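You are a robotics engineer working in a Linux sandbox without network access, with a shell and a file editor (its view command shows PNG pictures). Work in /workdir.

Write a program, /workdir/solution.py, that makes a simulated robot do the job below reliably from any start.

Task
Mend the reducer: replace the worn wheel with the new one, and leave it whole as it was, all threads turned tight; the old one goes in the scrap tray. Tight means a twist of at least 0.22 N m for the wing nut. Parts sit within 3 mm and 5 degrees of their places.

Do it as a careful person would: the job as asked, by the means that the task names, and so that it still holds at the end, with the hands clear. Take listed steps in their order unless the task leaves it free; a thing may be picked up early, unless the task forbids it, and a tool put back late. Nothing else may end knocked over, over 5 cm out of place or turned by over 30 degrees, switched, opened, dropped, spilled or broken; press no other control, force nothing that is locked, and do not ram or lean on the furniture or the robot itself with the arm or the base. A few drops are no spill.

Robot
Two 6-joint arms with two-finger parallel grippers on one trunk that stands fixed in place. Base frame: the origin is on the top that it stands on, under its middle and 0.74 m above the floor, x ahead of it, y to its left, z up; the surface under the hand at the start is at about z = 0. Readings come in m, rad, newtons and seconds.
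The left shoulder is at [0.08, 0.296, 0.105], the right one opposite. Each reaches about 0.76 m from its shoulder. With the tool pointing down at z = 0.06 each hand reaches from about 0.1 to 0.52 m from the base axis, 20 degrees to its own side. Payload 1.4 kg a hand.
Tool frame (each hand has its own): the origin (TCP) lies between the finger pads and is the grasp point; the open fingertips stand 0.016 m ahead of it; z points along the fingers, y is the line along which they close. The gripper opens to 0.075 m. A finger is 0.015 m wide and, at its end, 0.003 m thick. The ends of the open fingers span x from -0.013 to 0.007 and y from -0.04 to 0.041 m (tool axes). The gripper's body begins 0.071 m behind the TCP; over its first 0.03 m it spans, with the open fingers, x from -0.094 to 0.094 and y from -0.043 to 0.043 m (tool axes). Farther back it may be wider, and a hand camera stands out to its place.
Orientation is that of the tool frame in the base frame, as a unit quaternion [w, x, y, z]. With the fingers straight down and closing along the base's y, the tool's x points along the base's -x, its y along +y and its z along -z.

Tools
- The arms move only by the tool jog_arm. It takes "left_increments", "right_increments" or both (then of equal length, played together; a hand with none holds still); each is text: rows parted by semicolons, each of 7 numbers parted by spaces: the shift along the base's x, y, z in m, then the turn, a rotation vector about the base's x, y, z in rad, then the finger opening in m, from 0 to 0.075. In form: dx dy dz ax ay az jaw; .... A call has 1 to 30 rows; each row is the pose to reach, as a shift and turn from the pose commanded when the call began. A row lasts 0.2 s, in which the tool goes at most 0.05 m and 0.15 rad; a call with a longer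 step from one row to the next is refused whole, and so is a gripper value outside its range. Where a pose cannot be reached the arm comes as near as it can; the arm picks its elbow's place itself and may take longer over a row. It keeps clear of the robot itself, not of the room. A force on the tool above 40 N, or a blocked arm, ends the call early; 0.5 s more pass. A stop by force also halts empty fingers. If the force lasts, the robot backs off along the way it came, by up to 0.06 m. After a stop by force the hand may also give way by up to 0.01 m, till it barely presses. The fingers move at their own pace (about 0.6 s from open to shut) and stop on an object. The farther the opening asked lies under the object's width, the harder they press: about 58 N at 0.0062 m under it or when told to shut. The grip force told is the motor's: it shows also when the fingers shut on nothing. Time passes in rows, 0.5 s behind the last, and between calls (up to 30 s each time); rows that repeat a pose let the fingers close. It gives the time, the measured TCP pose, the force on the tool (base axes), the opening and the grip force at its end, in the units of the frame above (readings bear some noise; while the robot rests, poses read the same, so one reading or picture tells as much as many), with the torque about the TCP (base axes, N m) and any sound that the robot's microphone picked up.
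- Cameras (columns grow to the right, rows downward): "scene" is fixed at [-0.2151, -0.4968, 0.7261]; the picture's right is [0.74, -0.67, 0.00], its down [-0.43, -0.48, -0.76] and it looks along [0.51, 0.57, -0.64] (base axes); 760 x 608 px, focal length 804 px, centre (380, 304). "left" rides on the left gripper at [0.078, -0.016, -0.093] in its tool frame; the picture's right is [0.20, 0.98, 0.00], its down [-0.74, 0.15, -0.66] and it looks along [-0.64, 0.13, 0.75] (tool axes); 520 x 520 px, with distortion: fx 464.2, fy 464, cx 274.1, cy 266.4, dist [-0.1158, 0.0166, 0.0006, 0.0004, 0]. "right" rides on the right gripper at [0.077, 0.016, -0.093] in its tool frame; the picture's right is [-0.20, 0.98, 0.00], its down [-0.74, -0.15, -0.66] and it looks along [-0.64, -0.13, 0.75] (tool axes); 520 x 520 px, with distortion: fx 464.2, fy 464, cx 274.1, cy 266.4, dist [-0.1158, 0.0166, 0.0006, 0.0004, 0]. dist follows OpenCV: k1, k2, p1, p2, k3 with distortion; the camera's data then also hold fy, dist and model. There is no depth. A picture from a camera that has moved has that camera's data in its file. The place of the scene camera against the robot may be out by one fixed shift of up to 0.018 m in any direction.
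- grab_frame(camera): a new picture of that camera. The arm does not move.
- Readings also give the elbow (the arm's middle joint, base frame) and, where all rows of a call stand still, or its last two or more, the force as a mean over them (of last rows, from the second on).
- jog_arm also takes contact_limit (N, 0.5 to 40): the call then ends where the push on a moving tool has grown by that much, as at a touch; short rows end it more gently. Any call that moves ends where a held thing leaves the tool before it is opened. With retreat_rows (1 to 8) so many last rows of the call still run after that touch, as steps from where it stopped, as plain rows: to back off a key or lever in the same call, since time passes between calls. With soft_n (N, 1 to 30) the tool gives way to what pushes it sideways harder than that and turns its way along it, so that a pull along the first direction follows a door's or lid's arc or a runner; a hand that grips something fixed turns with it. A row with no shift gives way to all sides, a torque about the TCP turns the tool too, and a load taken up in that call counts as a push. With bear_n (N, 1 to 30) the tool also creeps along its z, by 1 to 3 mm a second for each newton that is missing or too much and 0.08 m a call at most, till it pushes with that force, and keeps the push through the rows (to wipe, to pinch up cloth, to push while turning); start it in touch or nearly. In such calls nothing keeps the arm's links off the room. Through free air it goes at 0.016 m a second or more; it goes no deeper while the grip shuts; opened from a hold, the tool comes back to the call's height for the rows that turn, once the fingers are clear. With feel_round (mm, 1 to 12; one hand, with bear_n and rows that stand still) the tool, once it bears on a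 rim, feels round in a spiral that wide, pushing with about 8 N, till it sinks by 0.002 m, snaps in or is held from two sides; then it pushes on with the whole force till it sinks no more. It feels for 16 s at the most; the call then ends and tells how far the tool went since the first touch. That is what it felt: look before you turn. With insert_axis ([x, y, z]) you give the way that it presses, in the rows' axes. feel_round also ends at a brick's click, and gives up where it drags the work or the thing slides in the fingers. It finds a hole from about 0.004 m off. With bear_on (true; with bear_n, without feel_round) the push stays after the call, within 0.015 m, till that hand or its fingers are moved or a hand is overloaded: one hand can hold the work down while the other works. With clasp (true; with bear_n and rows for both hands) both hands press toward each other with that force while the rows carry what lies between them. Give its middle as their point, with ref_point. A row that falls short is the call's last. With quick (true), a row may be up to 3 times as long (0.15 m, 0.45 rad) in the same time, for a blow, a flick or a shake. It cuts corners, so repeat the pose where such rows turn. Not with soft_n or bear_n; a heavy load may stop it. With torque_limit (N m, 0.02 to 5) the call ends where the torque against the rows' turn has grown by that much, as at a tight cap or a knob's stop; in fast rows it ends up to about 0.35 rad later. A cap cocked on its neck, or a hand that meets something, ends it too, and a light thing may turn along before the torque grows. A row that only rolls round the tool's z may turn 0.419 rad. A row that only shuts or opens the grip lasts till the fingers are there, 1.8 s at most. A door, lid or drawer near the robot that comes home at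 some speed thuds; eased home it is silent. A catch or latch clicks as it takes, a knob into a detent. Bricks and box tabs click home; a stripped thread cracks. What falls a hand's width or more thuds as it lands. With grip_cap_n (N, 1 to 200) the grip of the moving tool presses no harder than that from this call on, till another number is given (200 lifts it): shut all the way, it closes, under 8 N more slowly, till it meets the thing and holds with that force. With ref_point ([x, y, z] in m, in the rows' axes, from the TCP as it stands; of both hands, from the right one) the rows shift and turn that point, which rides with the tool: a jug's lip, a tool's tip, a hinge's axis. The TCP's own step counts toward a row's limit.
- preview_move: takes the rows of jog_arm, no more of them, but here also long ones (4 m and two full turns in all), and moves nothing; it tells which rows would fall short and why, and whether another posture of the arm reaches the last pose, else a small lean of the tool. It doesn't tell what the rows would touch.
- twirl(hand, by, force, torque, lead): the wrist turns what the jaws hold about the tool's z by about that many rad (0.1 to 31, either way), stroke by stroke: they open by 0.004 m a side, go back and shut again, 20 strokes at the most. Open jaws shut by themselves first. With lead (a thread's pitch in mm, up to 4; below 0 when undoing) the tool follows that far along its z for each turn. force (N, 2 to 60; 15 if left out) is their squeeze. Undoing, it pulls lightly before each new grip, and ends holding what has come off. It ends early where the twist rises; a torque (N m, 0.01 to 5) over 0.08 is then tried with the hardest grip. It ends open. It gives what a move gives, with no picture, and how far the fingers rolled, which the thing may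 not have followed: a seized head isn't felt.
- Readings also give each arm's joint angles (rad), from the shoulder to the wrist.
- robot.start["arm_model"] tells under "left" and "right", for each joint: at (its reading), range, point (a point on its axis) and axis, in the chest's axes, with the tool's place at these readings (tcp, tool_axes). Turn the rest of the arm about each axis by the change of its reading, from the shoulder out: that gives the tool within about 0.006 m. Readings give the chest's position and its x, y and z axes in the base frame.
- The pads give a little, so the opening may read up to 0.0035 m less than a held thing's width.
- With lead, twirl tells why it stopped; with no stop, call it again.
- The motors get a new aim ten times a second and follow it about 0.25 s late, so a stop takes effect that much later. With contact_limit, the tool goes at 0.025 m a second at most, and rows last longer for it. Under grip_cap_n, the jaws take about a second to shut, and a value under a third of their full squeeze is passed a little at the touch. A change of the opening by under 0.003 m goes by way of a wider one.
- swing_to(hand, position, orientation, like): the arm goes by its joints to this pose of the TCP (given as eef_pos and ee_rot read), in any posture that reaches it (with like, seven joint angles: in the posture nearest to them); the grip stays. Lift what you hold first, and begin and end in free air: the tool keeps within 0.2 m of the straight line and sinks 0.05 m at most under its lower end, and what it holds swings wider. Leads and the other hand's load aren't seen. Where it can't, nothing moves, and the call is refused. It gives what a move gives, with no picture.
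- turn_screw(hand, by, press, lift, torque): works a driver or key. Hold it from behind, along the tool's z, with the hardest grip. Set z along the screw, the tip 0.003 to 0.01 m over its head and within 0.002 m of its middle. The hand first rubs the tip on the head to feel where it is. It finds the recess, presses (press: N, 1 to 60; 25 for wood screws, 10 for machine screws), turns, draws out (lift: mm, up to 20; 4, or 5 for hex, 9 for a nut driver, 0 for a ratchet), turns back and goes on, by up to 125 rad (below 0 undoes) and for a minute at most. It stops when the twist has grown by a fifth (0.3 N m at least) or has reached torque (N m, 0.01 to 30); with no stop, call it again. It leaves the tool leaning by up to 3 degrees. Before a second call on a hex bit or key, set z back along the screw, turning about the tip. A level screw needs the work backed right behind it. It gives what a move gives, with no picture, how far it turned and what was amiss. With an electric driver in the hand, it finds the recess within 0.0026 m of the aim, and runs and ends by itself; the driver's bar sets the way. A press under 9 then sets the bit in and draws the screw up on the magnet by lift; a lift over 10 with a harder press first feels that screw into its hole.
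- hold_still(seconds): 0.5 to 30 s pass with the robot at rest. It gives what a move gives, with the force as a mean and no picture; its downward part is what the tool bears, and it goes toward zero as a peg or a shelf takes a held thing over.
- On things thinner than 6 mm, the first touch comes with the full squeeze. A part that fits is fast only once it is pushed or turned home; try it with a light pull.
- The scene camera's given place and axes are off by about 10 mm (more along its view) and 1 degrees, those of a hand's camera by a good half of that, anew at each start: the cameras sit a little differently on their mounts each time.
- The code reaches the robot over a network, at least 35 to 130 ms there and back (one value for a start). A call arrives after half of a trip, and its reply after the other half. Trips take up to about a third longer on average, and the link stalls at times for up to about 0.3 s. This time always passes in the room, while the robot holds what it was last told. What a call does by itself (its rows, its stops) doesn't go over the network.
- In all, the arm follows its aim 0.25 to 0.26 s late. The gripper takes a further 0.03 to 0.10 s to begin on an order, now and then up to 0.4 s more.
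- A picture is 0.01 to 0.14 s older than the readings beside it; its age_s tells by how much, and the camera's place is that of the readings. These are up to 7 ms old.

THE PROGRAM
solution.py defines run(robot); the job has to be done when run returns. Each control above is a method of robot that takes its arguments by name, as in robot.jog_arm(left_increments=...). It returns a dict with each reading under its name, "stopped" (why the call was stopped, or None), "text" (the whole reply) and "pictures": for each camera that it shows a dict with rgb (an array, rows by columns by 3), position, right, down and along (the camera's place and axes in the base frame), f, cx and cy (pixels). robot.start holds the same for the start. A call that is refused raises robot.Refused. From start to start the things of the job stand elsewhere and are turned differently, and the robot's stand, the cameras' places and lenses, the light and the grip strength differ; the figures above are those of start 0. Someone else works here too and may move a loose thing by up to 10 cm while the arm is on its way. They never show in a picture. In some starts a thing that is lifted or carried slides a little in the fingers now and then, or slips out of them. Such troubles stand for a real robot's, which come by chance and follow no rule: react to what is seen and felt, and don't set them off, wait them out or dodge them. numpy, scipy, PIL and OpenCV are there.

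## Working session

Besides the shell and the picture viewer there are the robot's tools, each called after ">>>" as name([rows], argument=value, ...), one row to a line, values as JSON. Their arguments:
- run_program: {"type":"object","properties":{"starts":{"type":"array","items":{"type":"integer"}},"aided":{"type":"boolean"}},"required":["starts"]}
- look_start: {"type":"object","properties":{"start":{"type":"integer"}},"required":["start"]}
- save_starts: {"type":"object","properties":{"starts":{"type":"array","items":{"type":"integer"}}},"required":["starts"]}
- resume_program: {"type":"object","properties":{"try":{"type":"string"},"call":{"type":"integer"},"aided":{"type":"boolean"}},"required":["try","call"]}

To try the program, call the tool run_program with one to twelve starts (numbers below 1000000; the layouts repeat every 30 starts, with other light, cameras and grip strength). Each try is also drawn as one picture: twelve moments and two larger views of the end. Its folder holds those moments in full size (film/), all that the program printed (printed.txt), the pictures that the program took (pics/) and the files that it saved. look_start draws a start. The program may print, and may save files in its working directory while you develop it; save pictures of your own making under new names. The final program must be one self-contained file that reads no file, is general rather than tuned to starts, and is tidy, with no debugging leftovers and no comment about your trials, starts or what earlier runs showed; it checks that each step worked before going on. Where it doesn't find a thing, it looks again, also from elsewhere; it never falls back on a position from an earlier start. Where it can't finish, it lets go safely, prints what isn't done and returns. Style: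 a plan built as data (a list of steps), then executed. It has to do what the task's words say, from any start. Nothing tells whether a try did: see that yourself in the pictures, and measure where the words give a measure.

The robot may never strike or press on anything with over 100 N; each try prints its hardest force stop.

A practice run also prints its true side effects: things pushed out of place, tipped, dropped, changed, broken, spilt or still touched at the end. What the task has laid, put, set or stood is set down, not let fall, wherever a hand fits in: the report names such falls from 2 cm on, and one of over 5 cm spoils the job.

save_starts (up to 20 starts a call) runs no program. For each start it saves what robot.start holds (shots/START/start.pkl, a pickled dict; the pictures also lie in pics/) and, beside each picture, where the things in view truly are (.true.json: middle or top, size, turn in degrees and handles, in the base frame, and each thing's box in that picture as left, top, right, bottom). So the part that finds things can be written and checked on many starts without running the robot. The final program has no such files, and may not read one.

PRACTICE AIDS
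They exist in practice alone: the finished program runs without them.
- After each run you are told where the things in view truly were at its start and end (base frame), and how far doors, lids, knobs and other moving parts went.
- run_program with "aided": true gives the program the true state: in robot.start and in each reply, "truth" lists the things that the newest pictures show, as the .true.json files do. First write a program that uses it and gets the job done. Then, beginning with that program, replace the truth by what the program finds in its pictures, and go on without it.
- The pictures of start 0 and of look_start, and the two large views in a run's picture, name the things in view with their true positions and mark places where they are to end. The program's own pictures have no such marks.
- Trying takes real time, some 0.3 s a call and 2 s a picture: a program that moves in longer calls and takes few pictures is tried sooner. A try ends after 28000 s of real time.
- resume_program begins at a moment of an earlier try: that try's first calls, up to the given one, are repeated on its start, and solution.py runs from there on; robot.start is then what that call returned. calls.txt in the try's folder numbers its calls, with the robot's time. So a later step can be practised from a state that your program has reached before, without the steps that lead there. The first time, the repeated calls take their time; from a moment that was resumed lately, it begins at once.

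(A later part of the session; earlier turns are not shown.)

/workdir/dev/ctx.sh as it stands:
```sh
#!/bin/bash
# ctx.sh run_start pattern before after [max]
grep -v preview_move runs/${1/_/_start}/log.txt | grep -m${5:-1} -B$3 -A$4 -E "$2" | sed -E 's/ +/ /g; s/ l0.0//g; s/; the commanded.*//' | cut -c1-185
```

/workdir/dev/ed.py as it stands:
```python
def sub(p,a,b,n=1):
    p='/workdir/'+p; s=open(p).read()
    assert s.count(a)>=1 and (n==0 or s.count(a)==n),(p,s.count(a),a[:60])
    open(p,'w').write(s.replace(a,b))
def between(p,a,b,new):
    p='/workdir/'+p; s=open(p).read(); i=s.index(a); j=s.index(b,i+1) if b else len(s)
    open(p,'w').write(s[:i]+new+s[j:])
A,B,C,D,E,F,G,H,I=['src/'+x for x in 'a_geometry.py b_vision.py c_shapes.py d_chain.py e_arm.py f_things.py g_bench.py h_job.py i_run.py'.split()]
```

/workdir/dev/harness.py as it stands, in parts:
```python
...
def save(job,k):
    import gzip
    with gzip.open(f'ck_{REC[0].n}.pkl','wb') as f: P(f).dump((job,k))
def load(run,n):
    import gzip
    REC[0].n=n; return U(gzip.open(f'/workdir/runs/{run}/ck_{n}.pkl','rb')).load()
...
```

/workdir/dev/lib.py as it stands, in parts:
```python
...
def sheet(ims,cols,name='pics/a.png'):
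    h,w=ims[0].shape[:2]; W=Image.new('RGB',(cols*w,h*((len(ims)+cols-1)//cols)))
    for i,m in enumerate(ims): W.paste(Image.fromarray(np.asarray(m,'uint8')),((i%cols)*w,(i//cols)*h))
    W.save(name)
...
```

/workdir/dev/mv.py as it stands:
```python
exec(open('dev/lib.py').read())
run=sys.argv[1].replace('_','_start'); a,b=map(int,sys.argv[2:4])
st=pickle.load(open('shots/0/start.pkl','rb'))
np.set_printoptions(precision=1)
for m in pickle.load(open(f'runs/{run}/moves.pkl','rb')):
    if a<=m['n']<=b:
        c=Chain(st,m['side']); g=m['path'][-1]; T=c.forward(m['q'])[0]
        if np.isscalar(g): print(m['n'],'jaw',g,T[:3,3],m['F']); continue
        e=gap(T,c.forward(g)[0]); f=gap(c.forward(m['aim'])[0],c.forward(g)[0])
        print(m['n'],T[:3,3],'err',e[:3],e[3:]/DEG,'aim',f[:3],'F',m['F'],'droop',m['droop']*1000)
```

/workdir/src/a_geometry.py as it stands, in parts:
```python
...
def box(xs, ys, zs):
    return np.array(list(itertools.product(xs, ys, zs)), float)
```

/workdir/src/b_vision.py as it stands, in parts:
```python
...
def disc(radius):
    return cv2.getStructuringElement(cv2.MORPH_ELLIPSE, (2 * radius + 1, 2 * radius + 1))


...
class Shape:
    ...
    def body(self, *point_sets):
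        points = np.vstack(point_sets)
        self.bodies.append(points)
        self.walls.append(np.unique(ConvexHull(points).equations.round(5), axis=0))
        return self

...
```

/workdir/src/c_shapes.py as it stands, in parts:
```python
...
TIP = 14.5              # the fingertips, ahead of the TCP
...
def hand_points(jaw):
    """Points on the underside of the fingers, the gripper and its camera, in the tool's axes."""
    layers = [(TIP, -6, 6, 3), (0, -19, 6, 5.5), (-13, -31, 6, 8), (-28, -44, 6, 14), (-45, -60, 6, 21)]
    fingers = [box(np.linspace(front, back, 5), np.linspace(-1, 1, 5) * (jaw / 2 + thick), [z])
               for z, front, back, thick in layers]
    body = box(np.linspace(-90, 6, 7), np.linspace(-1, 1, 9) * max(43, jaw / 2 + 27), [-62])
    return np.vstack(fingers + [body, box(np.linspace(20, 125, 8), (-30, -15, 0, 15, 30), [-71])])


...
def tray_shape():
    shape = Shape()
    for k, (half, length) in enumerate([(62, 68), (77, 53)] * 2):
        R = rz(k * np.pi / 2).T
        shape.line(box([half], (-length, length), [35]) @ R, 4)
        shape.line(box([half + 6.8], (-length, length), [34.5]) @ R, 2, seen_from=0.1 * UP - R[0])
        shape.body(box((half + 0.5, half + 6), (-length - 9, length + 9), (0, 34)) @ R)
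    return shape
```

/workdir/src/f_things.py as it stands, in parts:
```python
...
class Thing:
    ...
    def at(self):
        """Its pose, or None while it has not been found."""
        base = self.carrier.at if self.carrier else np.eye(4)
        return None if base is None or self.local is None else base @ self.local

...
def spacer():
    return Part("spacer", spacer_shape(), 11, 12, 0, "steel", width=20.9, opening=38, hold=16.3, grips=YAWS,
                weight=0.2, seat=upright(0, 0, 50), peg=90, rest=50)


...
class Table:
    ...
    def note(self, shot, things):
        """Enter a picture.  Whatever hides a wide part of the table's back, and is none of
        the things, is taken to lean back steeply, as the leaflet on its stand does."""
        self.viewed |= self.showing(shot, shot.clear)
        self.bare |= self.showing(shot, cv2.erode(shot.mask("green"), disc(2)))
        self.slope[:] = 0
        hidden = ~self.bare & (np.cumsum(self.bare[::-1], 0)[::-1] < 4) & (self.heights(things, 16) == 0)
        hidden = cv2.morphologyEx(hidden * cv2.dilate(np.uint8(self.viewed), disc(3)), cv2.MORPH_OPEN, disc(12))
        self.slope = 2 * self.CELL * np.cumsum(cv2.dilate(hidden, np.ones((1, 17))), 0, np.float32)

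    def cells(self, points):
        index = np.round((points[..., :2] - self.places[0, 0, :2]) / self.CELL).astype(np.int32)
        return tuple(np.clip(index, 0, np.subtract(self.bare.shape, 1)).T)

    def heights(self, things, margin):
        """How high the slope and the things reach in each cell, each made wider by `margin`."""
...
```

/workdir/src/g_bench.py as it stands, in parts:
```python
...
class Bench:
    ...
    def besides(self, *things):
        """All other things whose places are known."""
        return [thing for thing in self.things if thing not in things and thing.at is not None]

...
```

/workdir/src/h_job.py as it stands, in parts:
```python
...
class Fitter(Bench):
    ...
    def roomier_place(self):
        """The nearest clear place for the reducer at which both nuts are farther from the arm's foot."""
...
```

View /workdir/pics/a.png

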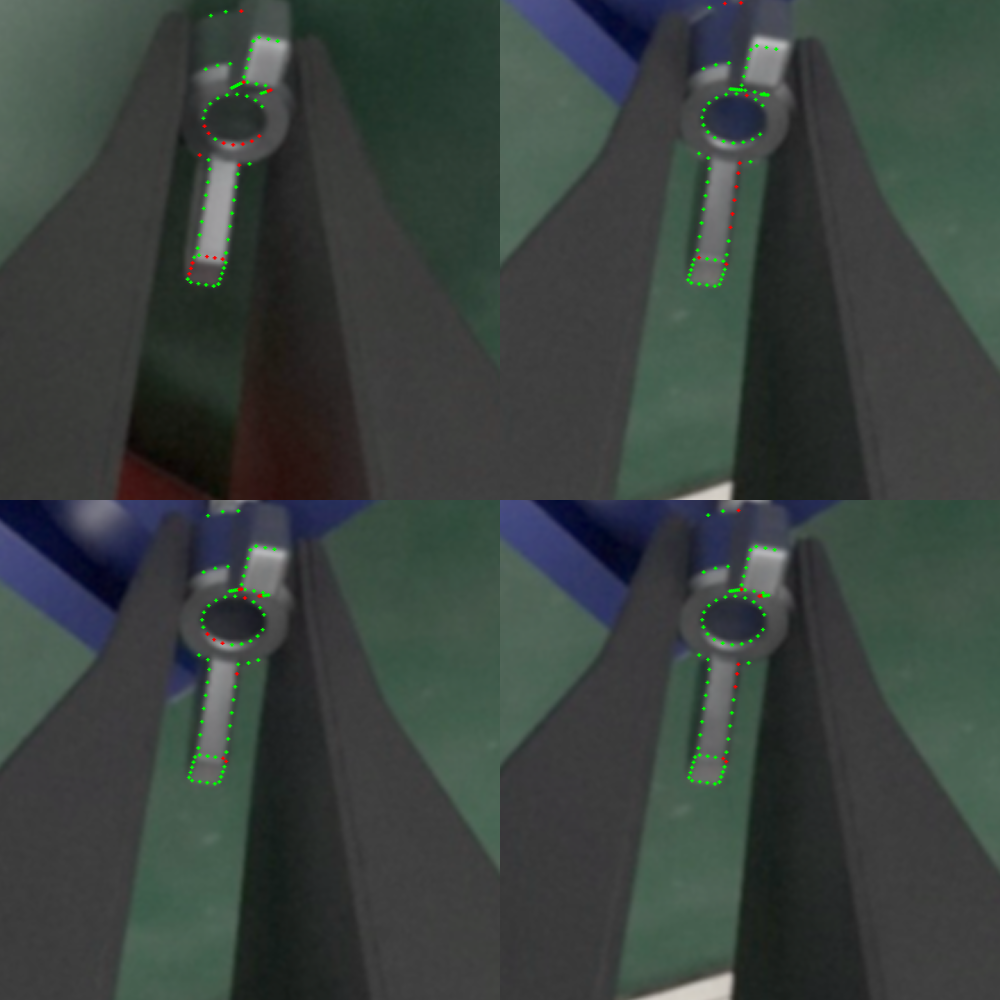

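```bash
cd /workdir && cat dev/slides.py; for r in 022 023 024 029; do python3 dev/slides.py $r; done 2>&1 | cut -c1-200
```

```text
import glob,sys,re,os
for d in sorted(glob.glob(f'runs/{sys.argv[1].replace("_","_start")}*')):
    if not os.path.exists(d+'/log.txt'): continue
    prev=None; k=0
    for l in open(d+'/log.txt'):
        if re.search(r'\] +take .*\.\.\.',l): prev=None; k+=1; j=0
        m=re.search(r'\[(\d+) .*check_hold .*local \[([^\]]*)\] rot \[([^\]]*)\] ([a-z ]+) \[',l)
        if m:
            v=[float(x) for x in m[2].split()]+[float(x) for x in m[3].split()]; j+=1
            hold=33.5 if 'wheel' in m[4] else 26.5 if 'cover' in m[4] else 16.3
            p=prev or [0,0,hold,0,0]
            if abs(v[0]-p[0])>2.2 or abs(v[2]-p[2])>2 or abs(v[3]-p[3])>3: print(d[5:],m[1],'take',k,'look',j,m[4],v,'was',p,l.split('TRUE')[-1].strip()[-30:] if 'TRUE' in l else '')
            prev=v
022_start15 103 take 1 look 1 first wing nut [-0.1, 0.2, 13.7, 0.3, -0.3] was [0, 0, 16.3, 0, 0] [259 110 73] y66.0 l0
022_start15 224 take 5 look 1 worn wheel [-0.2, -0.0, 36.0, 0.4, 0.1] was [0, 0, 33.5, 0, 0] [221 149 90] y-180.0 l0
022_start15 251 take 6 look 1 new wheel [0.1, 0.0, 37.3, 0.2, -0.2] was [0, 0, 33.5, 0, 0] [344 154 8] y9.0 l1
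022_start22 101 take 1 look 1 first wing nut [0.5, -0.0, 19.3, -0.1, 0.1] was [0, 0, 16.3, 0, 0] [260 10 74] y53.0 l0
022_start22 223 take 5 look 1 worn wheel [-0.7, 0.1, 36.8, 0.6, -0.1] was [0, 0, 33.5, 0, 0] [221 49 91] y-180.0 l0
022_start22 243 take 6 look 1 worn wheel [-0.1, -0.0, 35.7, 0.6, 0.1] was [0, 0, 33.5, 0, 0] [116 -44 8] y160.0 l0
022_start22 261 take 7 look 1 worn wheel [-0.6, -0.0, 36.5, 0.6, 0.1] was [0, 0, 33.5, 0, 0] [116 -44 8] y160.0 l0
023_start30 248 take 6 look 2 new wheel [-14.3, 1.2, 36.8, 22.2, -1.6] was [-0.8, -0.1, 33.4, 0.2, 0.3] [225 151 82] y-180.0 l26
023_start30 253 take 6 look 3 new wheel [-11.9, 0.0, 33.3, 25.0, 0.0] was [-14.3, 1.2, 36.8, 22.2, -1.6] [110 67 10] y91.0 l4
023_start30 333 take 9 look 1 spacer [-1.6, -0.0, 18.6, 0.2, 0.1] was [0, 0, 16.3, 0, 0] [340 180 9] y-71.0 l0
023_start53 219 take 3 look 2 cover [-0.1, 0.1, 29.3, 0.4, -0.2] was [-0.7, 0.0, 25.5, 0.2, -0.0] [289 275 8] y-56.0 l1
023_start53 355 take 9 look 2 new wheel [-0.9, -0.2, 38.2, 1.3, 0.2] was [-0.8, -0.2, 32.9, 0.2, 0.2] [218 52 93] y-178.0 l1
023_start56 249 take 5 look 2 worn wheel [1.7, 0.0, 36.0, 3.4, -0.1] was [-0.1, 0.0, 33.4, 0.4, -0.0] [118 -17 3] y138.0 l3
024_start69 192 take 3 look 2 cover [-0.8, 0.0, 29.2, 0.5, 0.1] was [-0.7, 0.1, 25.6, 0.3, 0.1] [308 365 7] y-29.0 l0
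024_start70 263 take 6 look 2 worn wheel [-0.4, -0.1, 38.7, -0.6, 0.2] was [0.1, -0.0, 33.2, 0.6, 0.1] [338 -202 8] y78.0 l1
024_start77 227 take 5 look 2 worn wheel [-1.3, -0.1, 39.7, 1.0, 0.1] was [-0.8, -0.1, 33.1, 0.1, 0.1] [185 -514 7] y77.0 l0
024_start77 318 take 8 look 2 cover [-1.8, -0.2, 28.9, 1.6, 0.1] was [0.3, -0.1, 26.3, 0.3, 0.2] [222 -146 101] y-93.0 l2
024_start87 193 take 3 look 2 cover [-0.5, 0.0, 28.5, 1.0, 0.1] was [-0.8, -0.0, 25.7, 0.3, 0.0] [310 375 7] y-25.0 l0
029_start101 320 take 7 look 2 new wheel [-0.8, 0.1, 36.6, 0.6, -0.1] was [-0.2, -0.1, 33.5, -0.1, 0.3] [215 155 101] y178.0 l1
029_start102 390 take 10 look 2 cover [-0.5, 0.2, 28.2, 0.3, -0.2] was [-0.8, 0.1, 26.0, 0.6, -0.4] [221 151 105] y-87.0 l1
029_start111 474 take 11 look 2 second wing nut [3.3, -0.4, 12.4, -3.5, 0.2] was [0.1, 0.2, 15.3, 0.4, -0.2] [259 109 87] y-50.0 l0
029_start111 505 take 11 look 5 second wing nut [0.0, 0.0, 15.8, -1.8, 0.5] was [3.2, -0.4, 12.6, -3.7, 0.2] [262 107 71] y-50.0 l1
029_start93 267 take 5 look 2 worn wheel [0.1, 0.4, 43.1, 0.7, -0.7] was [0.4, 0.1, 33.7, 0.2, -0.1] [222 -120 4] y102.0 l0
029_start93 365 take 9 look 2 cover [0.2, 0.1, 30.1, 0.0, -0.1] was [0.0, 0.1, 26.2, 0.2, -0.2] [197 134 103] y-86.0 l0
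```

```bash
cd /workdir && for s in 101 131; do dev/ctx.sh 029_$s '===== 17' 0 200 1 | grep -vE "on_peg|travel" | cut -c1-150; done; python3 dev/mv.py 029_101 560 620 | cut -c1-150
```

```text
[558 835s] ===== 17 leave the reducer where it stood
[558 835s] slide_reducer ...
[560 838s] sight True sc 0.86 n216 reducer [205.8 153.9 0. ] y0.4 TRUE [214 156 4] y179.0 l0
[564 840s] sight True sc 0.78 n195 reducer [205.6 153.7 0. ] y0.3 TRUE [214 156 4] y179.0 l0
[566 842s] sight True sc 0.77 n195 reducer [205.4 153.5 0. ] y0.3 TRUE [214 156 4] y179.0 l0
[568 845s] grasp left hand [205.1 153.8 74.8] y-44.8 l0.3 w 37.2 calls 6 cover [205.4 153.5 48. ] y0.3
[574 858s] ! jog_arm: left hand out of reach, approached as far as the arm can: row 2 (row 2: the arm would meet the robot's body; short by 0.005 m an
[575 859s] ! jog_arm: left hand out of reach, approached as far as the arm can: row 2 (row 2: the arm would meet the robot's body; short by 0.006 m an
[576 860s] ! jog_arm: left hand out of reach, approached as far as the arm can: row 2 (row 2: the arm would meet the robot's body; short by 0.006 m an
[581 867s] sight True sc 0.86 n216 reducer [177.1 181.6 0. ] y0.6 TRUE [186 183 4] y179.0 l0
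[585 870s] sight True sc 0.80 n197 reducer [177.3 181.2 0. ] y0.6 TRUE [186 183 4] y179.0 l0
[587 871s] sight True sc 0.74 n196 reducer [177.5 181.2 0. ] y0.6 TRUE [186 183 4] y179.0 l0
[590 875s] grasp left hand [178.2 181.5 74.4] y-44.3 l0.1 w 37.2 calls 7 cover [177.5 181.2 47.8] y0.7
[592 882s] ! jog_arm: left hand out of reach, approached as far as the arm can: row 2 (row 2: the arm would meet the robot's body; short by 0.005 m an
[593 883s] ! jog_arm: left hand out of reach, approached as far as the arm can: row 2 (row 2: the arm would meet the robot's body; short by 0.005 m an
[594 884s] ! jog_arm: left hand out of reach, approached as far as the arm can: row 1 (row 1: the arm would meet the robot's body; short by 0.003 m an
[599 891s] sight True sc 0.85 n213 reducer [176.2 182. 0. ] y0.4 TRUE [186 184 4] y179.0 l0
[605 897s] sight True sc 0.85 n179 reducer [176.8 181.7 0. ] y0.5 TRUE [186 184 4] y179.0 l0
[609 900s] sight True sc 0.85 n176 reducer [177.1 181.7 0. ] y0.5 TRUE [186 184 4] y179.0 l0
[614 906s] grasp left hand [177.7 181.8 74.6] y-134.2 l0.8 w 37.5 calls 13 cover [177.1 181.7 47.8] y0.4
[618 915s] ! jog_arm: left hand out of reach, approached as far as the arm can: row 3 (row 3: the arm would meet the robot's body; short by 0.005 m an
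[619 916s] ! jog_arm: left hand out of reach, approached as far as the arm can: row 2 (row 2: the arm would meet the robot's body; short by 0.006 m an
[620 917s] ! jog_arm: left hand out of reach, approached as far as the arm can: row 1 (row 1: the arm would meet the robot's body; short by 0.003 m an
[621 918s] ! jog_arm: left hand out of reach, approached as far as the arm can: row 2 (row 2: the arm would meet the robot's body; short by 0.005 m an
[622 919s] ! jog_arm: left hand out of reach, approached as far as the arm can: row 1 (row 1: the arm would meet the robot's body; short by 0.003 m an
[623 920s] ! jog_arm: left hand out of reach, approached as far as the arm can: row 2 (row 2: the arm would meet the robot's body; short by 0.006 m an
[624 921s] ! jog_arm: left hand out of reach, approached as far as the arm can: row 1 (row 1: the arm would meet the robot's body; short by 0.003 m an
[625 922s] ! jog_arm: left hand out of reach, approached as far as the arm can: row 1 (row 1: the arm would meet the robot's body; short by 0.003 m an
[630 930s] sight True sc 0.83 n205 reducer [163.2 195.4 0. ] y0.7 TRUE [173 196 4] y179.0 l0
[635 935s] sight True sc 0.84 n184 reducer [163.6 194.5 0. ] y0.8 TRUE [173 196 4] y179.0 l0
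[638 937s] sight True sc 0.86 n177 reducer [163.9 193.9 0. ] y0.8 TRUE [173 196 4] y179.0 l0
[644 943s] grasp left hand [163.6 192.9 76.3] y-134.3 l0.9 w 37.2 calls 12 cover [163.9 193.9 47.9] y0.9
[645 949s] ! jog_arm: left hand out of reach, approached as far as the arm can: row 24 (row 24: the arm would meet the robot's body; short by 0.004 m 
[646 950s] ! jog_arm: left hand out of reach, approached as far as the arm can: row 2 (row 2: the arm would meet the robot's body; short by 0.006 m an
[647 951s] ! jog_arm: left hand out of reach, approached as far as the arm can: row 1 (row 1: the arm would meet the robot's body; short by 0.003 m an
[648 952s] ! jog_arm: left hand out of reach, approached as far as the arm can: row 2 (row 2: the arm would meet the robot's body; short by 0.004 m an
[649 953s] ! jog_arm: left hand out of reach, approached as far as the arm can: row 2 (row 2: the arm would meet the robot's body; short by 0.005 m an
[650 954s] ! jog_arm: left hand out of reach, approached as far as the arm can: row 2 (row 2: the arm would meet the robot's body; short by 0.005 m an
[651 955s] ! jog_arm: left hand out of reach, approached as far as the arm can: row 2 (row 2: the arm would meet the robot's body; short by 0.005 m an
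[652 956s] ! jog_arm: left hand out of reach, approached as far as the arm can: row 2 (row 2: the arm would meet the robot's body; short by 0.006 m an
[655 961s] !!!! TROUBLE the reducer does not slide
[655 961s] recover ...
[657 964s] recover 
[657 964s] slide_reducer ...
[659 966s] sight False sc 0.44 n206 reducer [161.1 196.8 0. ] y0.8 TRUE [173 197 4] y179.0 l0
[659 966s] sight True sc 0.86/0.86/0.86 n208 reducer [164. 194.5 0. ] y1.1 TRUE [173 197 4] y179.0 l0
[669 976s] sight True sc 0.85 n184 reducer [164.6 194.7 0. ] y0.9 TRUE [173 197 4] y179.0 l0
[678 984s] !!!! TROUBLE the left hand does not get to its place
[678 984s] recover ...
[680 987s] recover 
[680 987s] slide_reducer ...
[682 990s] sight True sc 0.87 n206 reducer [164.3 194.8 0. ] y0.8 TRUE [173 197 4] y179.0 l0
[688 996s] sight True sc 0.85 n180 reducer [164.4 195.1 0. ] y0.7 TRUE [173 197 4] y179.0 l0
[691 998s] sight True sc 0.81 n179 reducer [164.7 195.2 0. ] y0.8 TRUE [173 197 4] y179.0 l0
[695 1003s] grasp left hand [165.6 195.9 76.1] y45.7 l1.6 w 37.5 calls 11 cover [164.7 195.2 48.1] y0.8
[701 1015s] sight True sc 0.83 n186 reducer [157.4 216.9 0. ] y1.3 TRUE [167 220 4] y-179.0 l0
[708 1022s] sight True sc 0.83 n184 reducer [157.6 218. 0. ] y1.3 TRUE [167 220 4] y-179.0 l0
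[711 1024s] sight True sc 0.80 n178 reducer [158. 218.3 0. ] y1.3 TRUE [167 220 4] y-179.0 l0
[715 1029s] grasp left hand [159.3 219.4 75.2] y46.8 l0.7 w 37.2 calls 12 cover [158. 218.3 48. ] y1.6
[722 1045s] sight True sc 0.86 n207 reducer [159.6 199.9 0. ] y2.2 TRUE [168 202 4] y-178.0 l0
[722 1045s] slide_reducer 
[722 1045s] ===== 18 take the hand away
[550 784s] ===== 17 leave the reducer where it stood
[550 784s] slide_reducer ...
[552 787s] sight True sc 0.82 n217 reducer [205.4 153.6 0. ] y0.9 TRUE [214 155 4] y-180.0 l0
[556 790s] sight True sc 0.84 n198 reducer [205.4 153.4 0. ] y0.9 TRUE [214 155 4] y-180.0 l0
[558 791s] sight True sc 0.80 n197 reducer [205.7 153.7 0. ] y1.0 TRUE [214 155 4] y-180.0 l0
[560 794s] grasp left hand [206. 153.6 75.6] y-44.0 l0.3 w 37.2 calls 6 cover [205.7 153.7 48. ] y1.1
[566 807s] ! jog_arm: left hand out of reach, approached as far as the arm can: row 4 (row 4: the arm would meet the robot's body; short by 0.005 m an
[567 807s] ! jog_arm: left hand out of reach, approached as far as the arm can: row 1 (row 1: the arm would meet the robot's body; short by 0.003 m an
[568 808s] ! jog_arm: left hand out of reach, approached as far as the arm can: row 1 (row 1: the arm would meet the robot's body; short by 0.003 m an
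[573 815s] sight True sc 0.86 n212 reducer [175.1 184.8 0. ] y1.1 TRUE [185 186 4] y-180.0 l0
[577 818s] sight True sc 0.83 n197 reducer [175.7 184.5 0. ] y1.1 TRUE [185 186 4] y-180.0 l0
[579 819s] sight True sc 0.81 n197 reducer [176.1 184.3 0. ] y1.1 TRUE [185 186 4] y-180.0 l0
[581 822s] grasp left hand [176.3 184.2 74.7] y-43.6 l0.4 w 37.2 calls 6 cover [176.1 184.3 47.8] y1.2
[583 828s] ! jog_arm: left hand out of reach, approached as far as the arm can: row 2 (row 2: the arm would meet the robot's body; short by 0.005 m an
[584 830s] ! jog_arm: left hand out of reach, approached as far as the arm can: row 2 (row 2: the arm would meet the robot's body; short by 0.006 m an
[585 830s] ! jog_arm: left hand out of reach, approached as far as the arm can: row 2 (row 2: the arm would meet the robot's body; short by 0.006 m an
[590 837s] sight True sc 0.86 n213 reducer [175. 184.5 0. ] y1.1 TRUE [185 186 4] y-180.0 l0
[596 842s] sight True sc 0.83 n175 reducer [175.7 184.2 0. ] y1.2 TRUE [185 186 4] y-180.0 l0
[601 846s] sight True sc 0.80 n176 reducer [176.1 184. 0. ] y1.2 TRUE [185 186 4] y-180.0 l0
[605 851s] grasp left hand [176.6 184.2 75. ] y-133.3 l1.6 w 37.5 calls 13 cover [176.1 184. 47.8] y1.1
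[614 867s] sight True sc 0.82 n201 reducer [160.9 196.6 0. ] y1.4 TRUE [170 197 4] y-180.0 l0
[614 867s] slide_reducer 
[614 867s] ===== 18 take the hand away
563 [213.2 149.9 108.4] err [ 1.1  0.2 -0.4] [-0.1 -0.3  0.3] aim [ 1.   2.1 -2.4] F [0.9, -1.3, 2.9] droop [-4.6 -3.5 -5.6  5.4 -0.4 -3.8]
565 [212.2 147.9  88.9] err [-0.1 -0.5  0.1] [0.3 0.3 0.2] aim [-0.9  0.6 -2.5] F [1.0, 0.1, 1.0] droop [-4.9 -4.7 -4.4  4.2 -0.4 -4.1]
567 [210.9 147.4  76.6] err [-0.4 -0.5  0.1] [ 0.  -0.1 -0.1] aim [-1.   0.8 -1.8] F [1.1, -0.3, 1.1] droop [-5.2 -4.7 -4.2  4.2 -0.4 -4.1]
568 jaw 30.700000000000003 [210.9 148.   76.8] [-0.6, 2.3, -0.7]
569 [206.9 151.7  77.7] err [ 3.  -3.5  0.9] [-1.3 -1.  -0.1] aim [-46.5  46.4  18.6] F [9.4, -9.2, -3.3] droop [-5.2 -4.7 -4.2  4.2 -0.4 -4.1]
570 [200.4 158.9  77.9] err [ 3.3 -3.5  0.8] [-1.  -0.7 -0.1] aim [-46.4  48.1  18.7] F [8.8, -9.6, -6.9] droop [-5.2 -4.7 -4.2  4.2 -0.4 -4.1]
571 [194.7 164.2  78. ] err [ 4.6 -5.6  0.9] [-1.2 -1.1 -0. ] aim [-46.3  48.1  18.4] F [9.6, -10.3, -5.5] droop [-5.2 -4.7 -4.2  4.2 -0.4 -4.1]
572 [187.6 171.4  77.9] err [ 4.4 -5.7  0.8] [-1.6 -1.4  0. ] aim [-45.8  48.5  18. ] F [8.5, -8.3, -7.2] droop [-5.2 -4.7 -4.2  4.2 -0.4 -4.1]
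573 [180.2 178.9  78. ] err [ 3.8 -5.6  0.8] [-1.5 -1.4  0.1] aim [-45.7  48.4  17.7] F [7.8, -10.2, -7.1] droop [-5.2 -4.7 -4.2  4.2 -0.4 -4.1]
574 [180.1 178.9  78. ] err [ 10.5 -13.1   0.8] [-1.5 -1.5  0.1] aim [-32.9  30.6  16.2] F [6.4, -10.2, -5.6] droop [-5.2 -4.7 -4.2  4.2 -0.4 -4.1]
575 [180.1 178.9  78. ] err [ 17.1 -20.5   0.8] [-1.5 -1.4  0.1] aim [-26.2  23.1  16.2] F [7.5, -9.9, -5.3] droop [-5.2 -4.7 -4.2  4.2 -0.4 -4.1]
576 [180.1 178.9  78. ] err [ 23.8 -27.9   0.8] [-1.6 -1.4 -0. ] aim [-19.5  15.6  16.1] F [6.4, -10.7, -6.0] droop [-5.2 -4.7 -4.2  4.2 -0.4 -4.1]
577 [182.8 177.9  77.5] err [0.6 1.2 0.3] [0.4 0.2 0.4] aim [ 1.8 -0.1  2.6] F [-0.3, -2.0, -3.5] droop [-5.2 -4.7 -4.2  4.2 -0.4 -4.1]
578 jaw 56 [176.8 186.6  79.4] [-0.4, -1.0, -1.1]
579 [169.7 197.  110.6] err [-7.4  9.9  3.2] [ 2.1  1.7 -0. ] aim [1.5 0.2 5.5] F [0.1, -1.5, -0.3] droop [ -0.9  -1.9  -4.8 -31.1  -2.9   1. ]
580 [170.9 192.5 120.7] err [-1.   3.6  0.1] [1.2 0.7 0. ] aim [ 5.3 -8.8  1.2] F [-1.1, 3.0, -2.5] droop [  0.1  -4.4  -4.6 -39.4  -6.3   1.8]
584 [182.6 178.3 108.6] err [-0.7  1.6 -0.2] [0.2 0.1 0.1] aim [ 4.1 -9.8 -3.5] F [2.2, -0.4, 1.4] droop [  0.3  -4.3  -5.9 -40.7  -6.5   1.9]
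586 [183.4 176.3  87.8] err [-0.2  0.9 -0.7] [0.4 0.4 0.1] aim [  3.9 -10.5  -3.5] F [0.9, 0.7, 0.8] droop [  0.4  -6.   -5.6 -42.   -6.5   2. ]
588 [182.4 175.3  77.5] err [-1.1 -0.2  0.9] [-0.   0.4 -0.1] aim [  3.8 -11.   -2.7] F [1.1, 0.1, 1.0] droop [  0.5  -6.1  -4.8 -43.6  -6.4   2. ]
589 [183.8 175.6  76.5] err [ 0.5 -0.   0. ] [ 0.1 -0.2 -0.1] aim [ 6.3 -9.5 -2.8] F [0.6, -0.4, 0.8] droop [  0.5  -6.   -4.7 -44.   -7.3   2. ]
590 jaw 30.700000000000003 [184.1 176.   76.6] [-1.1, -0.3, -0.9]
591 [180.3 179.1  77.5] err [ 2.7 -4.5  0.9] [-1.5 -1.  -0.5] aim [-39.8  38.   13.3] F [7.2, -11.1, -3.1] droop [  0.5  -6.   -4.7 -44.   -7.3   2. ]
592 [180.4 179.2  77.5] err [  9.  -12.2   0.8] [-1.5 -0.9 -0.5] aim [-26.8  22.9  12.7] F [5.7, -12.0, -3.3] droop [  0.5  -6.   -4.7 -44.   -7.3   2
593 [180.3 179.2  77.5] err [ 15.2 -20.    0.7] [-1.5 -0.9 -0.5] aim [-20.6  15.1  12.7] F [5.9, -11.5, -3.2] droop [  0.5  -6.   -4.7 -44.   -7.3   2
594 [180.3 179.2  77.5] err [ 21.5 -27.9   0.7] [-1.5 -0.9 -0.5] aim [-14.4   7.3  12.7] F [5.7, -10.9, -3.5] droop [  0.5  -6.   -4.7 -44.   -7.3   2
595 [182.4 177.5  77. ] err [0.2 0.6 0.2] [ 0.1  0.5 -0.5] aim [  8.6 -10.    1.4] F [-0.2, 1.0, -0.1] droop [  0.5  -6.   -4.7 -44.   -7.3   2. ]
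596 jaw 56 [177.4 182.9  78.2] [0.1, 0.2, 0.1]
597 [171.7 189.9 109.3] err [-6.   6.6  3.1] [1.3 1.2 0.1] aim [ 8.6 -9.4  4.1] F [-1.0, -0.3, -1.8] droop [  1.7  -1.3  -3.8 -70.8  -7.4   2.4]
598 [170.4 191.5 122.1] err [-0.9  3.1  1.5] [0.8 0.5 0.3] aim [ 12.5 -14.2   1.3] F [-1.2, 3.5, -3.6] droop [  4.   -2.1  -2.8 -79.   -7.6   2.5]
602 [175.4 173.2 113.8] err [-5.7 -2.2  4.1] [-1.5 -5.8  0.6] aim [  7.3 -18.2   0.5] F [0.1, -1.2, 3.0] droop [-42.8  27.2 -18.7 -63.7 -46.4 -50.9]
603 [178.7 175.3 108.4] err [-1.8  0.2 -1.1] [-0.4 -3.3  0.1] aim [ 11.7 -18.   -0.3] F [-1.5, 1.1, -0.7] droop [-58.   38.1 -19.4 -61.5 -60.6 -65.9]
604 [180.7 175.4 108.5] err [-0.2 -0.3 -0.8] [-0.2 -2.1 -0.1] aim [ 12.6 -18.   -0.9] F [-1.8, -0.4, -2.2] droop [-66.   44.4 -25.4 -57.  -68.7 -73.5]
606 [181.4 176.4  85.4] err [-0.3  1.3 -3.8] [-0.5 -1.5  0. ] aim [ 11.8 -16.1  -7.9] F [0.3, -1.2, 1.7] droop [-70.6  44.5 -32.9 -50.4 -72.8 -77.3]
607 [181.2 176.4  86.6] err [-0.2  1.2 -2.4] [-0.  -0.7 -0.1] aim [ 13.3 -17.7  -2.3] F [-2.6, 0.0, -1.9] droop [-72.   49.1 -36.6 -46.9 -75.2 -79.3]
608 [182.4 175.3  88.4] err [ 1.1  0.  -0.8] [-0.4 -0.5  0. ] aim [ 13.7 -18.2  -0.7] F [-3.3, 0.8, -1.4] droop [-73.5  49.6 -39.  -46.3 -76.6 -80.3]
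610 [182.  174.7  76.7] err [ 0.5 -0.2 -0.4] [-0.6 -0.8  0. ] aim [ 11.4 -16.8  -6.3] F [0.3, -0.9, 4.6] droop [-74.5  49.6 -42.2 -42.6 -76.7 -81.4]
611 [181.7 174.4  76.8] err [ 0.4 -0.4 -0.2] [-0.5 -0.7 -0. ] aim [ 12.7 -18.2  -2.5] F [-0.2, 2.8, 0.4] droop [-74.9  49.9 -42.2 -42.6 -76.7 -81.4]
612 [182.2 174.8  76.4] err [ 1.   0.1 -0.6] [-0.2 -0.2 -0.2] aim [ 13.  -18.2  -1.2] F [-1.1, 0.3, -1.0] droop [-75.8  52.3 -42.6 -42.  -77.6 -82.2]
613 [181.5 174.6  76.4] err [ 0.2 -0.2 -0.7] [-0.  -0.1  0.2] aim [ 10.9 -19.   -0.6] F [-1.1, 2.5, -1.1] droop [-76.3  53.  -42.8 -41.8 -77.7 -83.9]
614 jaw 30.700000000000003 [181.6 174.8  77.5] [4.6, -2.4, 2.0]
615 [166.  188.3  77.7] err [-9.1  5.8  0.2] [0.9 0.3 1.2] aim [-23.9  32.9   4.1] F [9.9, -7.9, -5.8] droop [-76.3  53.  -42.8 -41.8 -77.7 -83.9]
616 [165.7 189.9  79.3] err [-7.2  0.6  1.8] [-0.2 -0.2  0.9] aim [-20.9  29.9   4.2] F [7.9, -10.7, -6.0] droop [-76.3  53.  -42.8 -41.8 -77.7 -83.9]
617 [165.  191.3  80.2] err [-6.7 -3.5  2.7] [-1.  -0.3  0.8] aim [-21.7  30.5   3. ] F [4.9, -10.4, -3.2] droop [-76.3  53.  -42.8 -41.8 -77.7 -83.9]
618 [165.1 191.7  80.1] err [-6.2 -7.3  2.7] [-1.2 -0.1  0.7] aim [-26.6  21.9   8. ] F [6.0, -11.6, -2.4] droop [-76.3  53.  -42.8 -41.8 -77.7 -83.9]
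619 [165.1 191.7  80.1] err [ -5.8 -11.1   2.7] [-1.2 -0.1  0.7] aim [-26.2  18.1   8. ] F [6.1, -10.6, -2.3] droop [-76.3  53.  -42.8 -41.8 -77.7 -83
620 [165.1 191.8  80.1] err [ -5.3 -14.7   2.7] [-1.2 -0.   0.7] aim [-25.7  14.5   8. ] F [6.0, -10.6, -1.2] droop [-76.3  53.  -42.8 -41.8 -77.7 -83
```

```bash
cd /workdir && grep -m2 "out of reach" runs/029_start101/log.txt | cut -c1-420; grep -h "! jog_arm" runs/029_*/log.txt | sed -E 's/^\[[0-9]+ [0-9]+s\] *//; s/[0-9.]+/N/g' | sort | uniq -c | cut -c1-330; python3 - <<'E'
import json,glob
for s in (11,3):
    f=glob.glob(f'/workdir/shots/{s}/pics/*scene*.true.json')[0]
    d=json.load(open(f)); d=d if isinstance(d,list) else d.get('things',d)
    for t in d: print(s,{k:t[k] for k in t if k in('name','centre','size','yaw')})
E
python3 -c "
from PIL import Image
import glob
fs=sorted(glob.glob('/workdir/runs/029_start101/film/*'));print(len(fs),fs[:3])
W=Image.new('RGB',(1520,608))
W.paste(Image.open(fs[0]).resize((760,608)),(0,0));W.paste(Image.open(fs[7]).resize((760,608)),(760,0));W.save('/workdir/pics/a.png')"
```

```text
[574 858s]  ! jog_arm: left hand out of reach, approached as far as the arm can: row 2 (row 2: the arm would meet the robot's body; short by 0.005 m and 0.0 rad)
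[575 859s]  ! jog_arm: left hand out of reach, approached as far as the arm can: row 2 (row 2: the arm would meet the robot's body; short by 0.006 m and 0.017 rad)
     28 ! jog_arm: left hand out of reach, approached as far as the arm can: row N (row N: the arm would meet the robot's body; short by N m and N rad)
      1 ! jog_arm: stopped in row N (left hand): the held thing left the tool; the commanded pose is now the measured one
      2 ! jog_arm: stopped in row N (right hand): the held thing left the tool; the commanded pose is now the measured one
11 {'name': 'keyed shaft', 'centre': [0.17, 0.2, 0.047], 'size': [0.022, 0.022, 0.086], 'yaw': -180.0}
11 {'name': 'new wheel', 'centre': [0.141, 0.01, 0.016], 'size': [0.062, 0.062, 0.032], 'yaw': -69.0}
11 {'name': 'side cover', 'centre': [0.17, 0.2, 0.061], 'size': [0.104, 0.104, 0.026], 'yaw': -90.0}
11 {'name': 'wing nut', 'centre': [0.13, 0.24, 0.069], 'size': [0.036, 0.014, 0.022], 'yaw': -90.0}
11 {'name': 'wing nut', 'centre': [0.21, 0.16, 0.069], 'size': [0.036, 0.014, 0.022], 'yaw': -90.0}
11 {'name': 'scrap tray', 'size': [0.114, 0.144], 'yaw': -74.0}
11 {'name': 'leaflet', 'centre': [0.406, 0.234, 0.133], 'size': [0.42, 0.193, 0.265], 'yaw': -100.0}
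11 {'name': 'reducer housing', 'centre': [0.177, 0.19, 0.036], 'size': [0.133, 0.118, 0.071], 'yaw': -90.0}
11 {'name': 'scrap tray', 'centre': [0.289, -0.135, 0.018], 'size': [0.13, 0.16, 0.035], 'yaw': -74.0}
3 {'name': 'keyed shaft', 'centre': [0.17, 0.15, 0.047], 'size': [0.022, 0.022, 0.086], 'yaw': -180.0}
3 {'name': 'new wheel', 'centre': [0.247, 0.01, 0.016], 'size': [0.062, 0.062, 0.032], 'yaw': 159.0}
3 {'name': 'side cover', 'centre': [0.17, 0.15, 0.061], 'size': [0.104, 0.104, 0.026], 'yaw': -90.0}
3 {'name': 'wing nut', 'centre': [0.13, 0.19, 0.069], 'size': [0.036, 0.014, 0.022], 'yaw': -90.0}
3 {'name': 'wing nut', 'centre': [0.21, 0.11, 0.069], 'size': [0.036, 0.014, 0.022], 'yaw': -90.0}
3 {'name': 'scrap tray', 'size': [0.114, 0.144], 'yaw': -98.0}
3 {'name': 'reducer housing', 'centre': [0.177, 0.14, 0.036], 'size': [0.133, 0.118, 0.071], 'yaw': -90.0}
3 {'name': 'leaflet', 'centre': [0.456, 0.088, 0.133], 'size': [0.42, 0.193, 0.265], 'yaw': -87.0}
3 {'name': 'scrap tray', 'centre': [0.225, -0.121, 0.018], 'size': [0.13, 0.16, 0.035], 'yaw': -98.0}
12 ['/workdir/runs/029_start101/film/00_0s.png', '/workdir/runs/029_start101/film/01_31s.png', '/workdir/runs/029_start101/film/02_77s.png']
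```

View /workdir/pics/a.png

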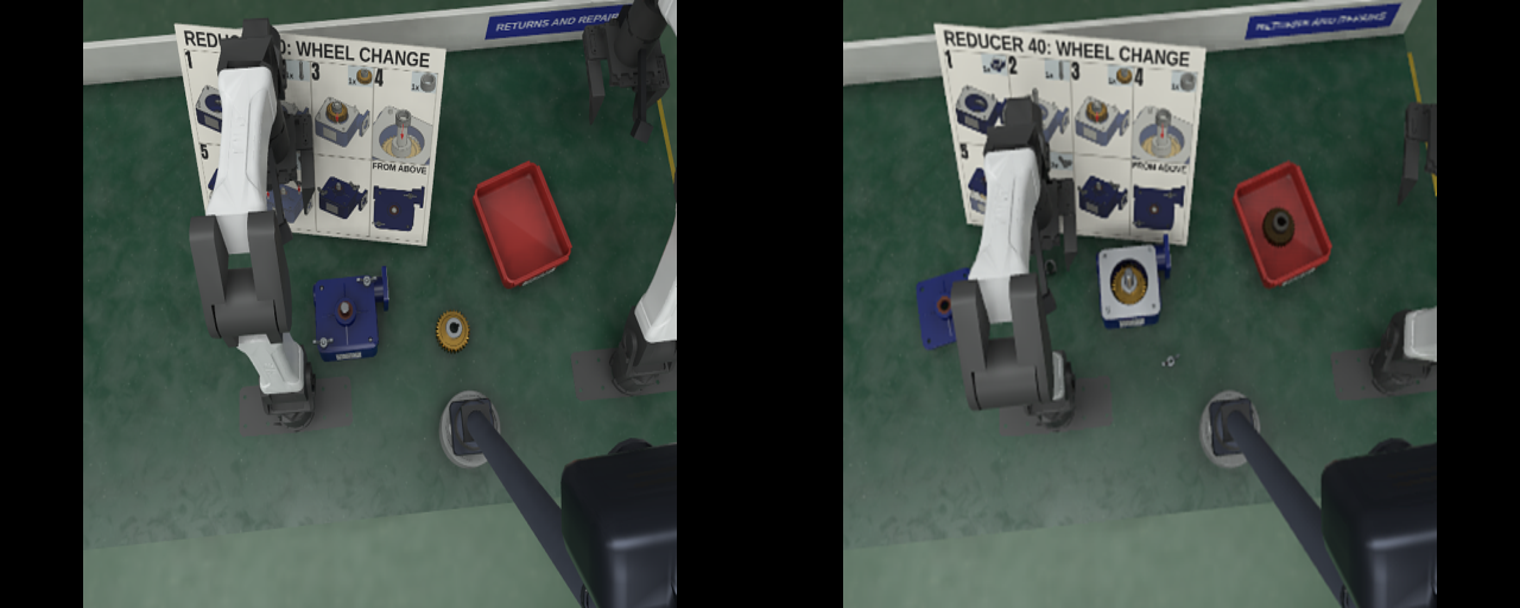

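```bash
cd /workdir && cat > dev/ck.py <<'E'
exec(open('/workdir/dev/lib.py').read())
import gzip
class U(pickle.Unpickler):
    def persistent_load(s,i): return None if i=='robot' else globals()[i[1]]
def ck(run,n): return U(gzip.open(f'/workdir/runs/{run}/ck_{n}.pkl','rb')).load()[0]
def mapim(job):
    t=job.table; h=t.heights(job.besides(),0)
    im=np.zeros((*h.shape,3),np.uint8); im[t.viewed]=(90,90,90); im[t.bare]=(0,130,0); im[...,2]=np.where(h>0,np.clip(120+h,0,255),im[...,2]); im[...,0]=np.where(t.slope>0,200,im[...,0])
    return cv2.resize(im[::-1,::-1],None,fx=3,fy=3,interpolation=cv2.INTER_NEAREST)
E
cat > /tmp/v.py <<'E'
exec(open('dev/ck.py').read())
ims=[]
for run,n in(('029_start101',35),('029_start131',35)):
    n=sorted(int(f.split('_')[-1][:-4]) for f in glob.glob(f'runs/{run}/ck_*'))[4]
    job=ck(run,n); print(job.reducer.at[:3,3],job.roomier_place()); ims.append(mapim(job))
sheet(ims,1)
E
python3 /tmp/v.py
```

```text
[161.81 199.24   0.  ] [206.81 154.24   0.  ]
[160.87 198.73   0.  ] [205.87 153.73   0.  ]
```

View /workdir/pics/a.png

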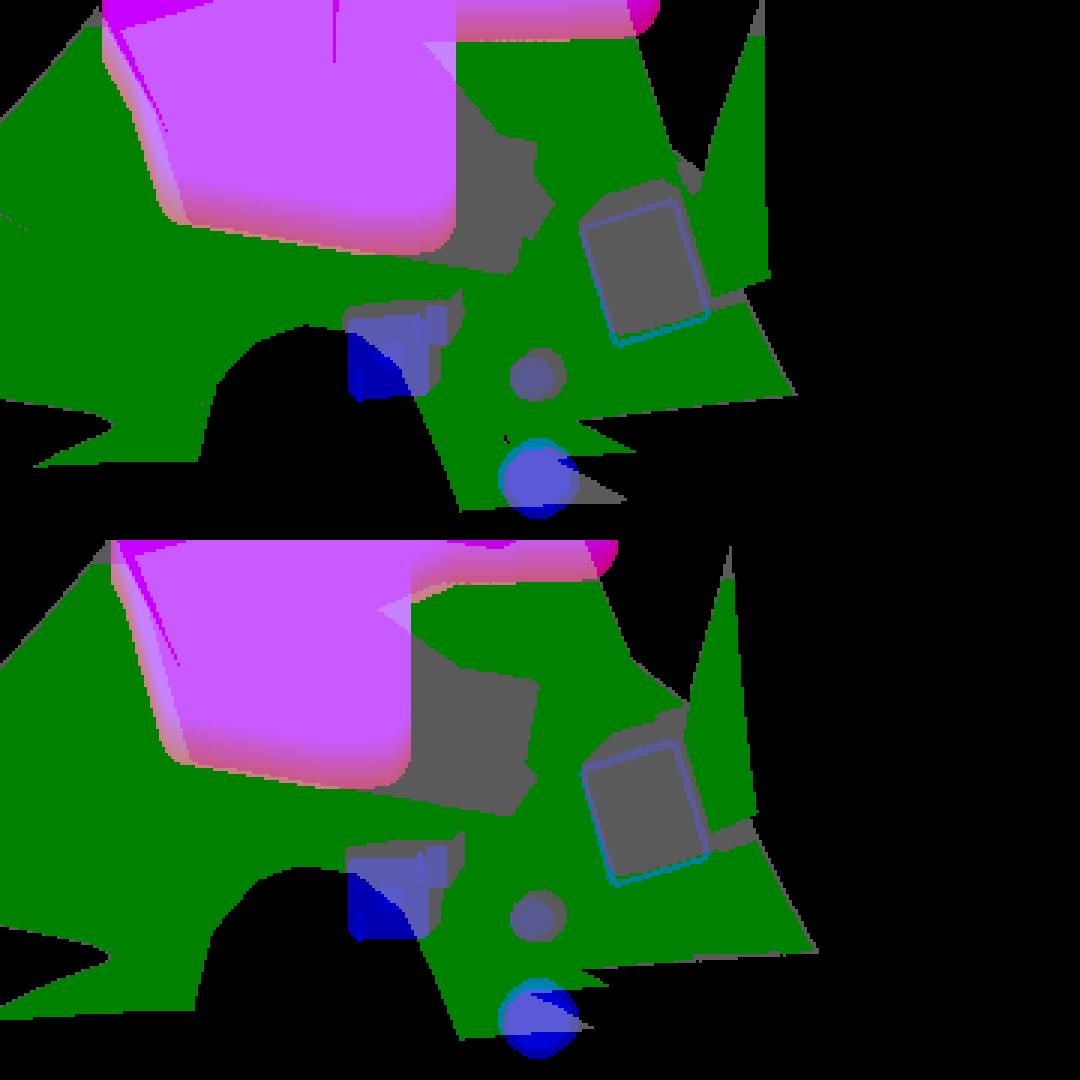

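```bash
cd /workdir && cp -r src dev/src_029 && cat > /tmp/e.py <<'E'
exec(open('dev/ed.py').read())
sub(F,'''        """Enter a picture.  Whatever hides a wide part of the table's back, and is none of
        the things, is taken to lean back steeply, as the leaflet on its stand does."""''',
'''        """Enter a picture.  Whatever hides a wide part of the table right up to its back, and is
        none of the things, is taken to lean back steeply, as the leaflet on its stand does."""''')
between(F,"        hidden = ~self.bare & (np.cumsum","    def cells(self",'''        hidden = (~self.bare & (self.heights(things, 16) == 0)) * cv2.dilate(np.uint8(self.viewed), disc(3))
        _, patches = cv2.connectedComponents(cv2.morphologyEx(hidden, cv2.MORPH_OPEN, disc(12)))
        at_back = (np.cumsum(self.bare[::-1], 0)[::-1] < 4) & (patches > 0)
        hidden = cv2.dilate(np.uint8(np.isin(patches, patches[at_back])), np.ones((1, 17)))
        self.slope = 2 * self.CELL * np.cumsum(hidden, 0, np.float32)

''')
sub(C,'''        shape.body(box((half + 0.5, half + 6), (-length - 9, length + 9), (0, 34)) @ R)
    return shape
''','''        shape.body(box((half + 0.5, half + 6), (-length - 9, length + 9), (0, 34)) @ R)
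    return shape.body(box((-62, 62), (-77, 77), (0, 2)))
''')
between(C,"    layers = [(TIP, -6, 6, 3)","    body = box(np.linspace(-90",'''    fingers = [box(np.linspace(1.2 * (z - TIP) - 8, 6, 8), np.linspace(-1, 1, 7) * (jaw / 2 + thickness), [z])
               for z, thickness in [(TIP, 3), (0, 5.5), (-13, 8), (-25, 13), (-37, 18), (-49, 23)]]
''')
sub(C,"    body = box(np.linspace(-90, 6, 7), np.linspace(-1, 1, 9) * max(43, jaw / 2 + 27), [-62])","    body = box(np.linspace(-96, 6, 9), np.linspace(-1, 1, 9) * max(43, jaw / 2 + 27), [-60])")
sub(F,'"steel", width=20.9, opening=38, hold=16.3','"steel", width=20.9, opening=38, hold=18.3')
E
python3 /tmp/e.py; cat > /tmp/v.py <<'E'
exec(open('dev/ck.py').read())
ims=[]
class S:
    clear=None
    def mask(s,c): return np.zeros((9,9),np.uint8)
for d in sorted(glob.glob('runs/029_*')):
    run=d[5:]
    n=sorted(int(f.split('_')[-1][:-4]) for f in glob.glob(f'runs/{run}/ck_*'))[4]
    job=ck(run,n); job.tray.shape=tray_shape(); job.table.showing=lambda *a:False; job.table.note(S(),job.besides())
    if run[-3:] in('101','131','t93'): print(job.reducer.at[:3,3],job.roomier_place())
    ims.append(cv2.resize(mapim(job),None,fx=.45,fy=.45,interpolation=cv2.INTER_AREA))
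sheet(ims,3)
E
python3 /tmp/v.py
```

```text
[161.81 199.24   0.  ] [186.81 139.24   0.  ]
[160.87 198.73   0.  ] [185.87 138.73   0.  ]
[156.87 154.75   0.  ] [186.87 139.75   0.  ]
```

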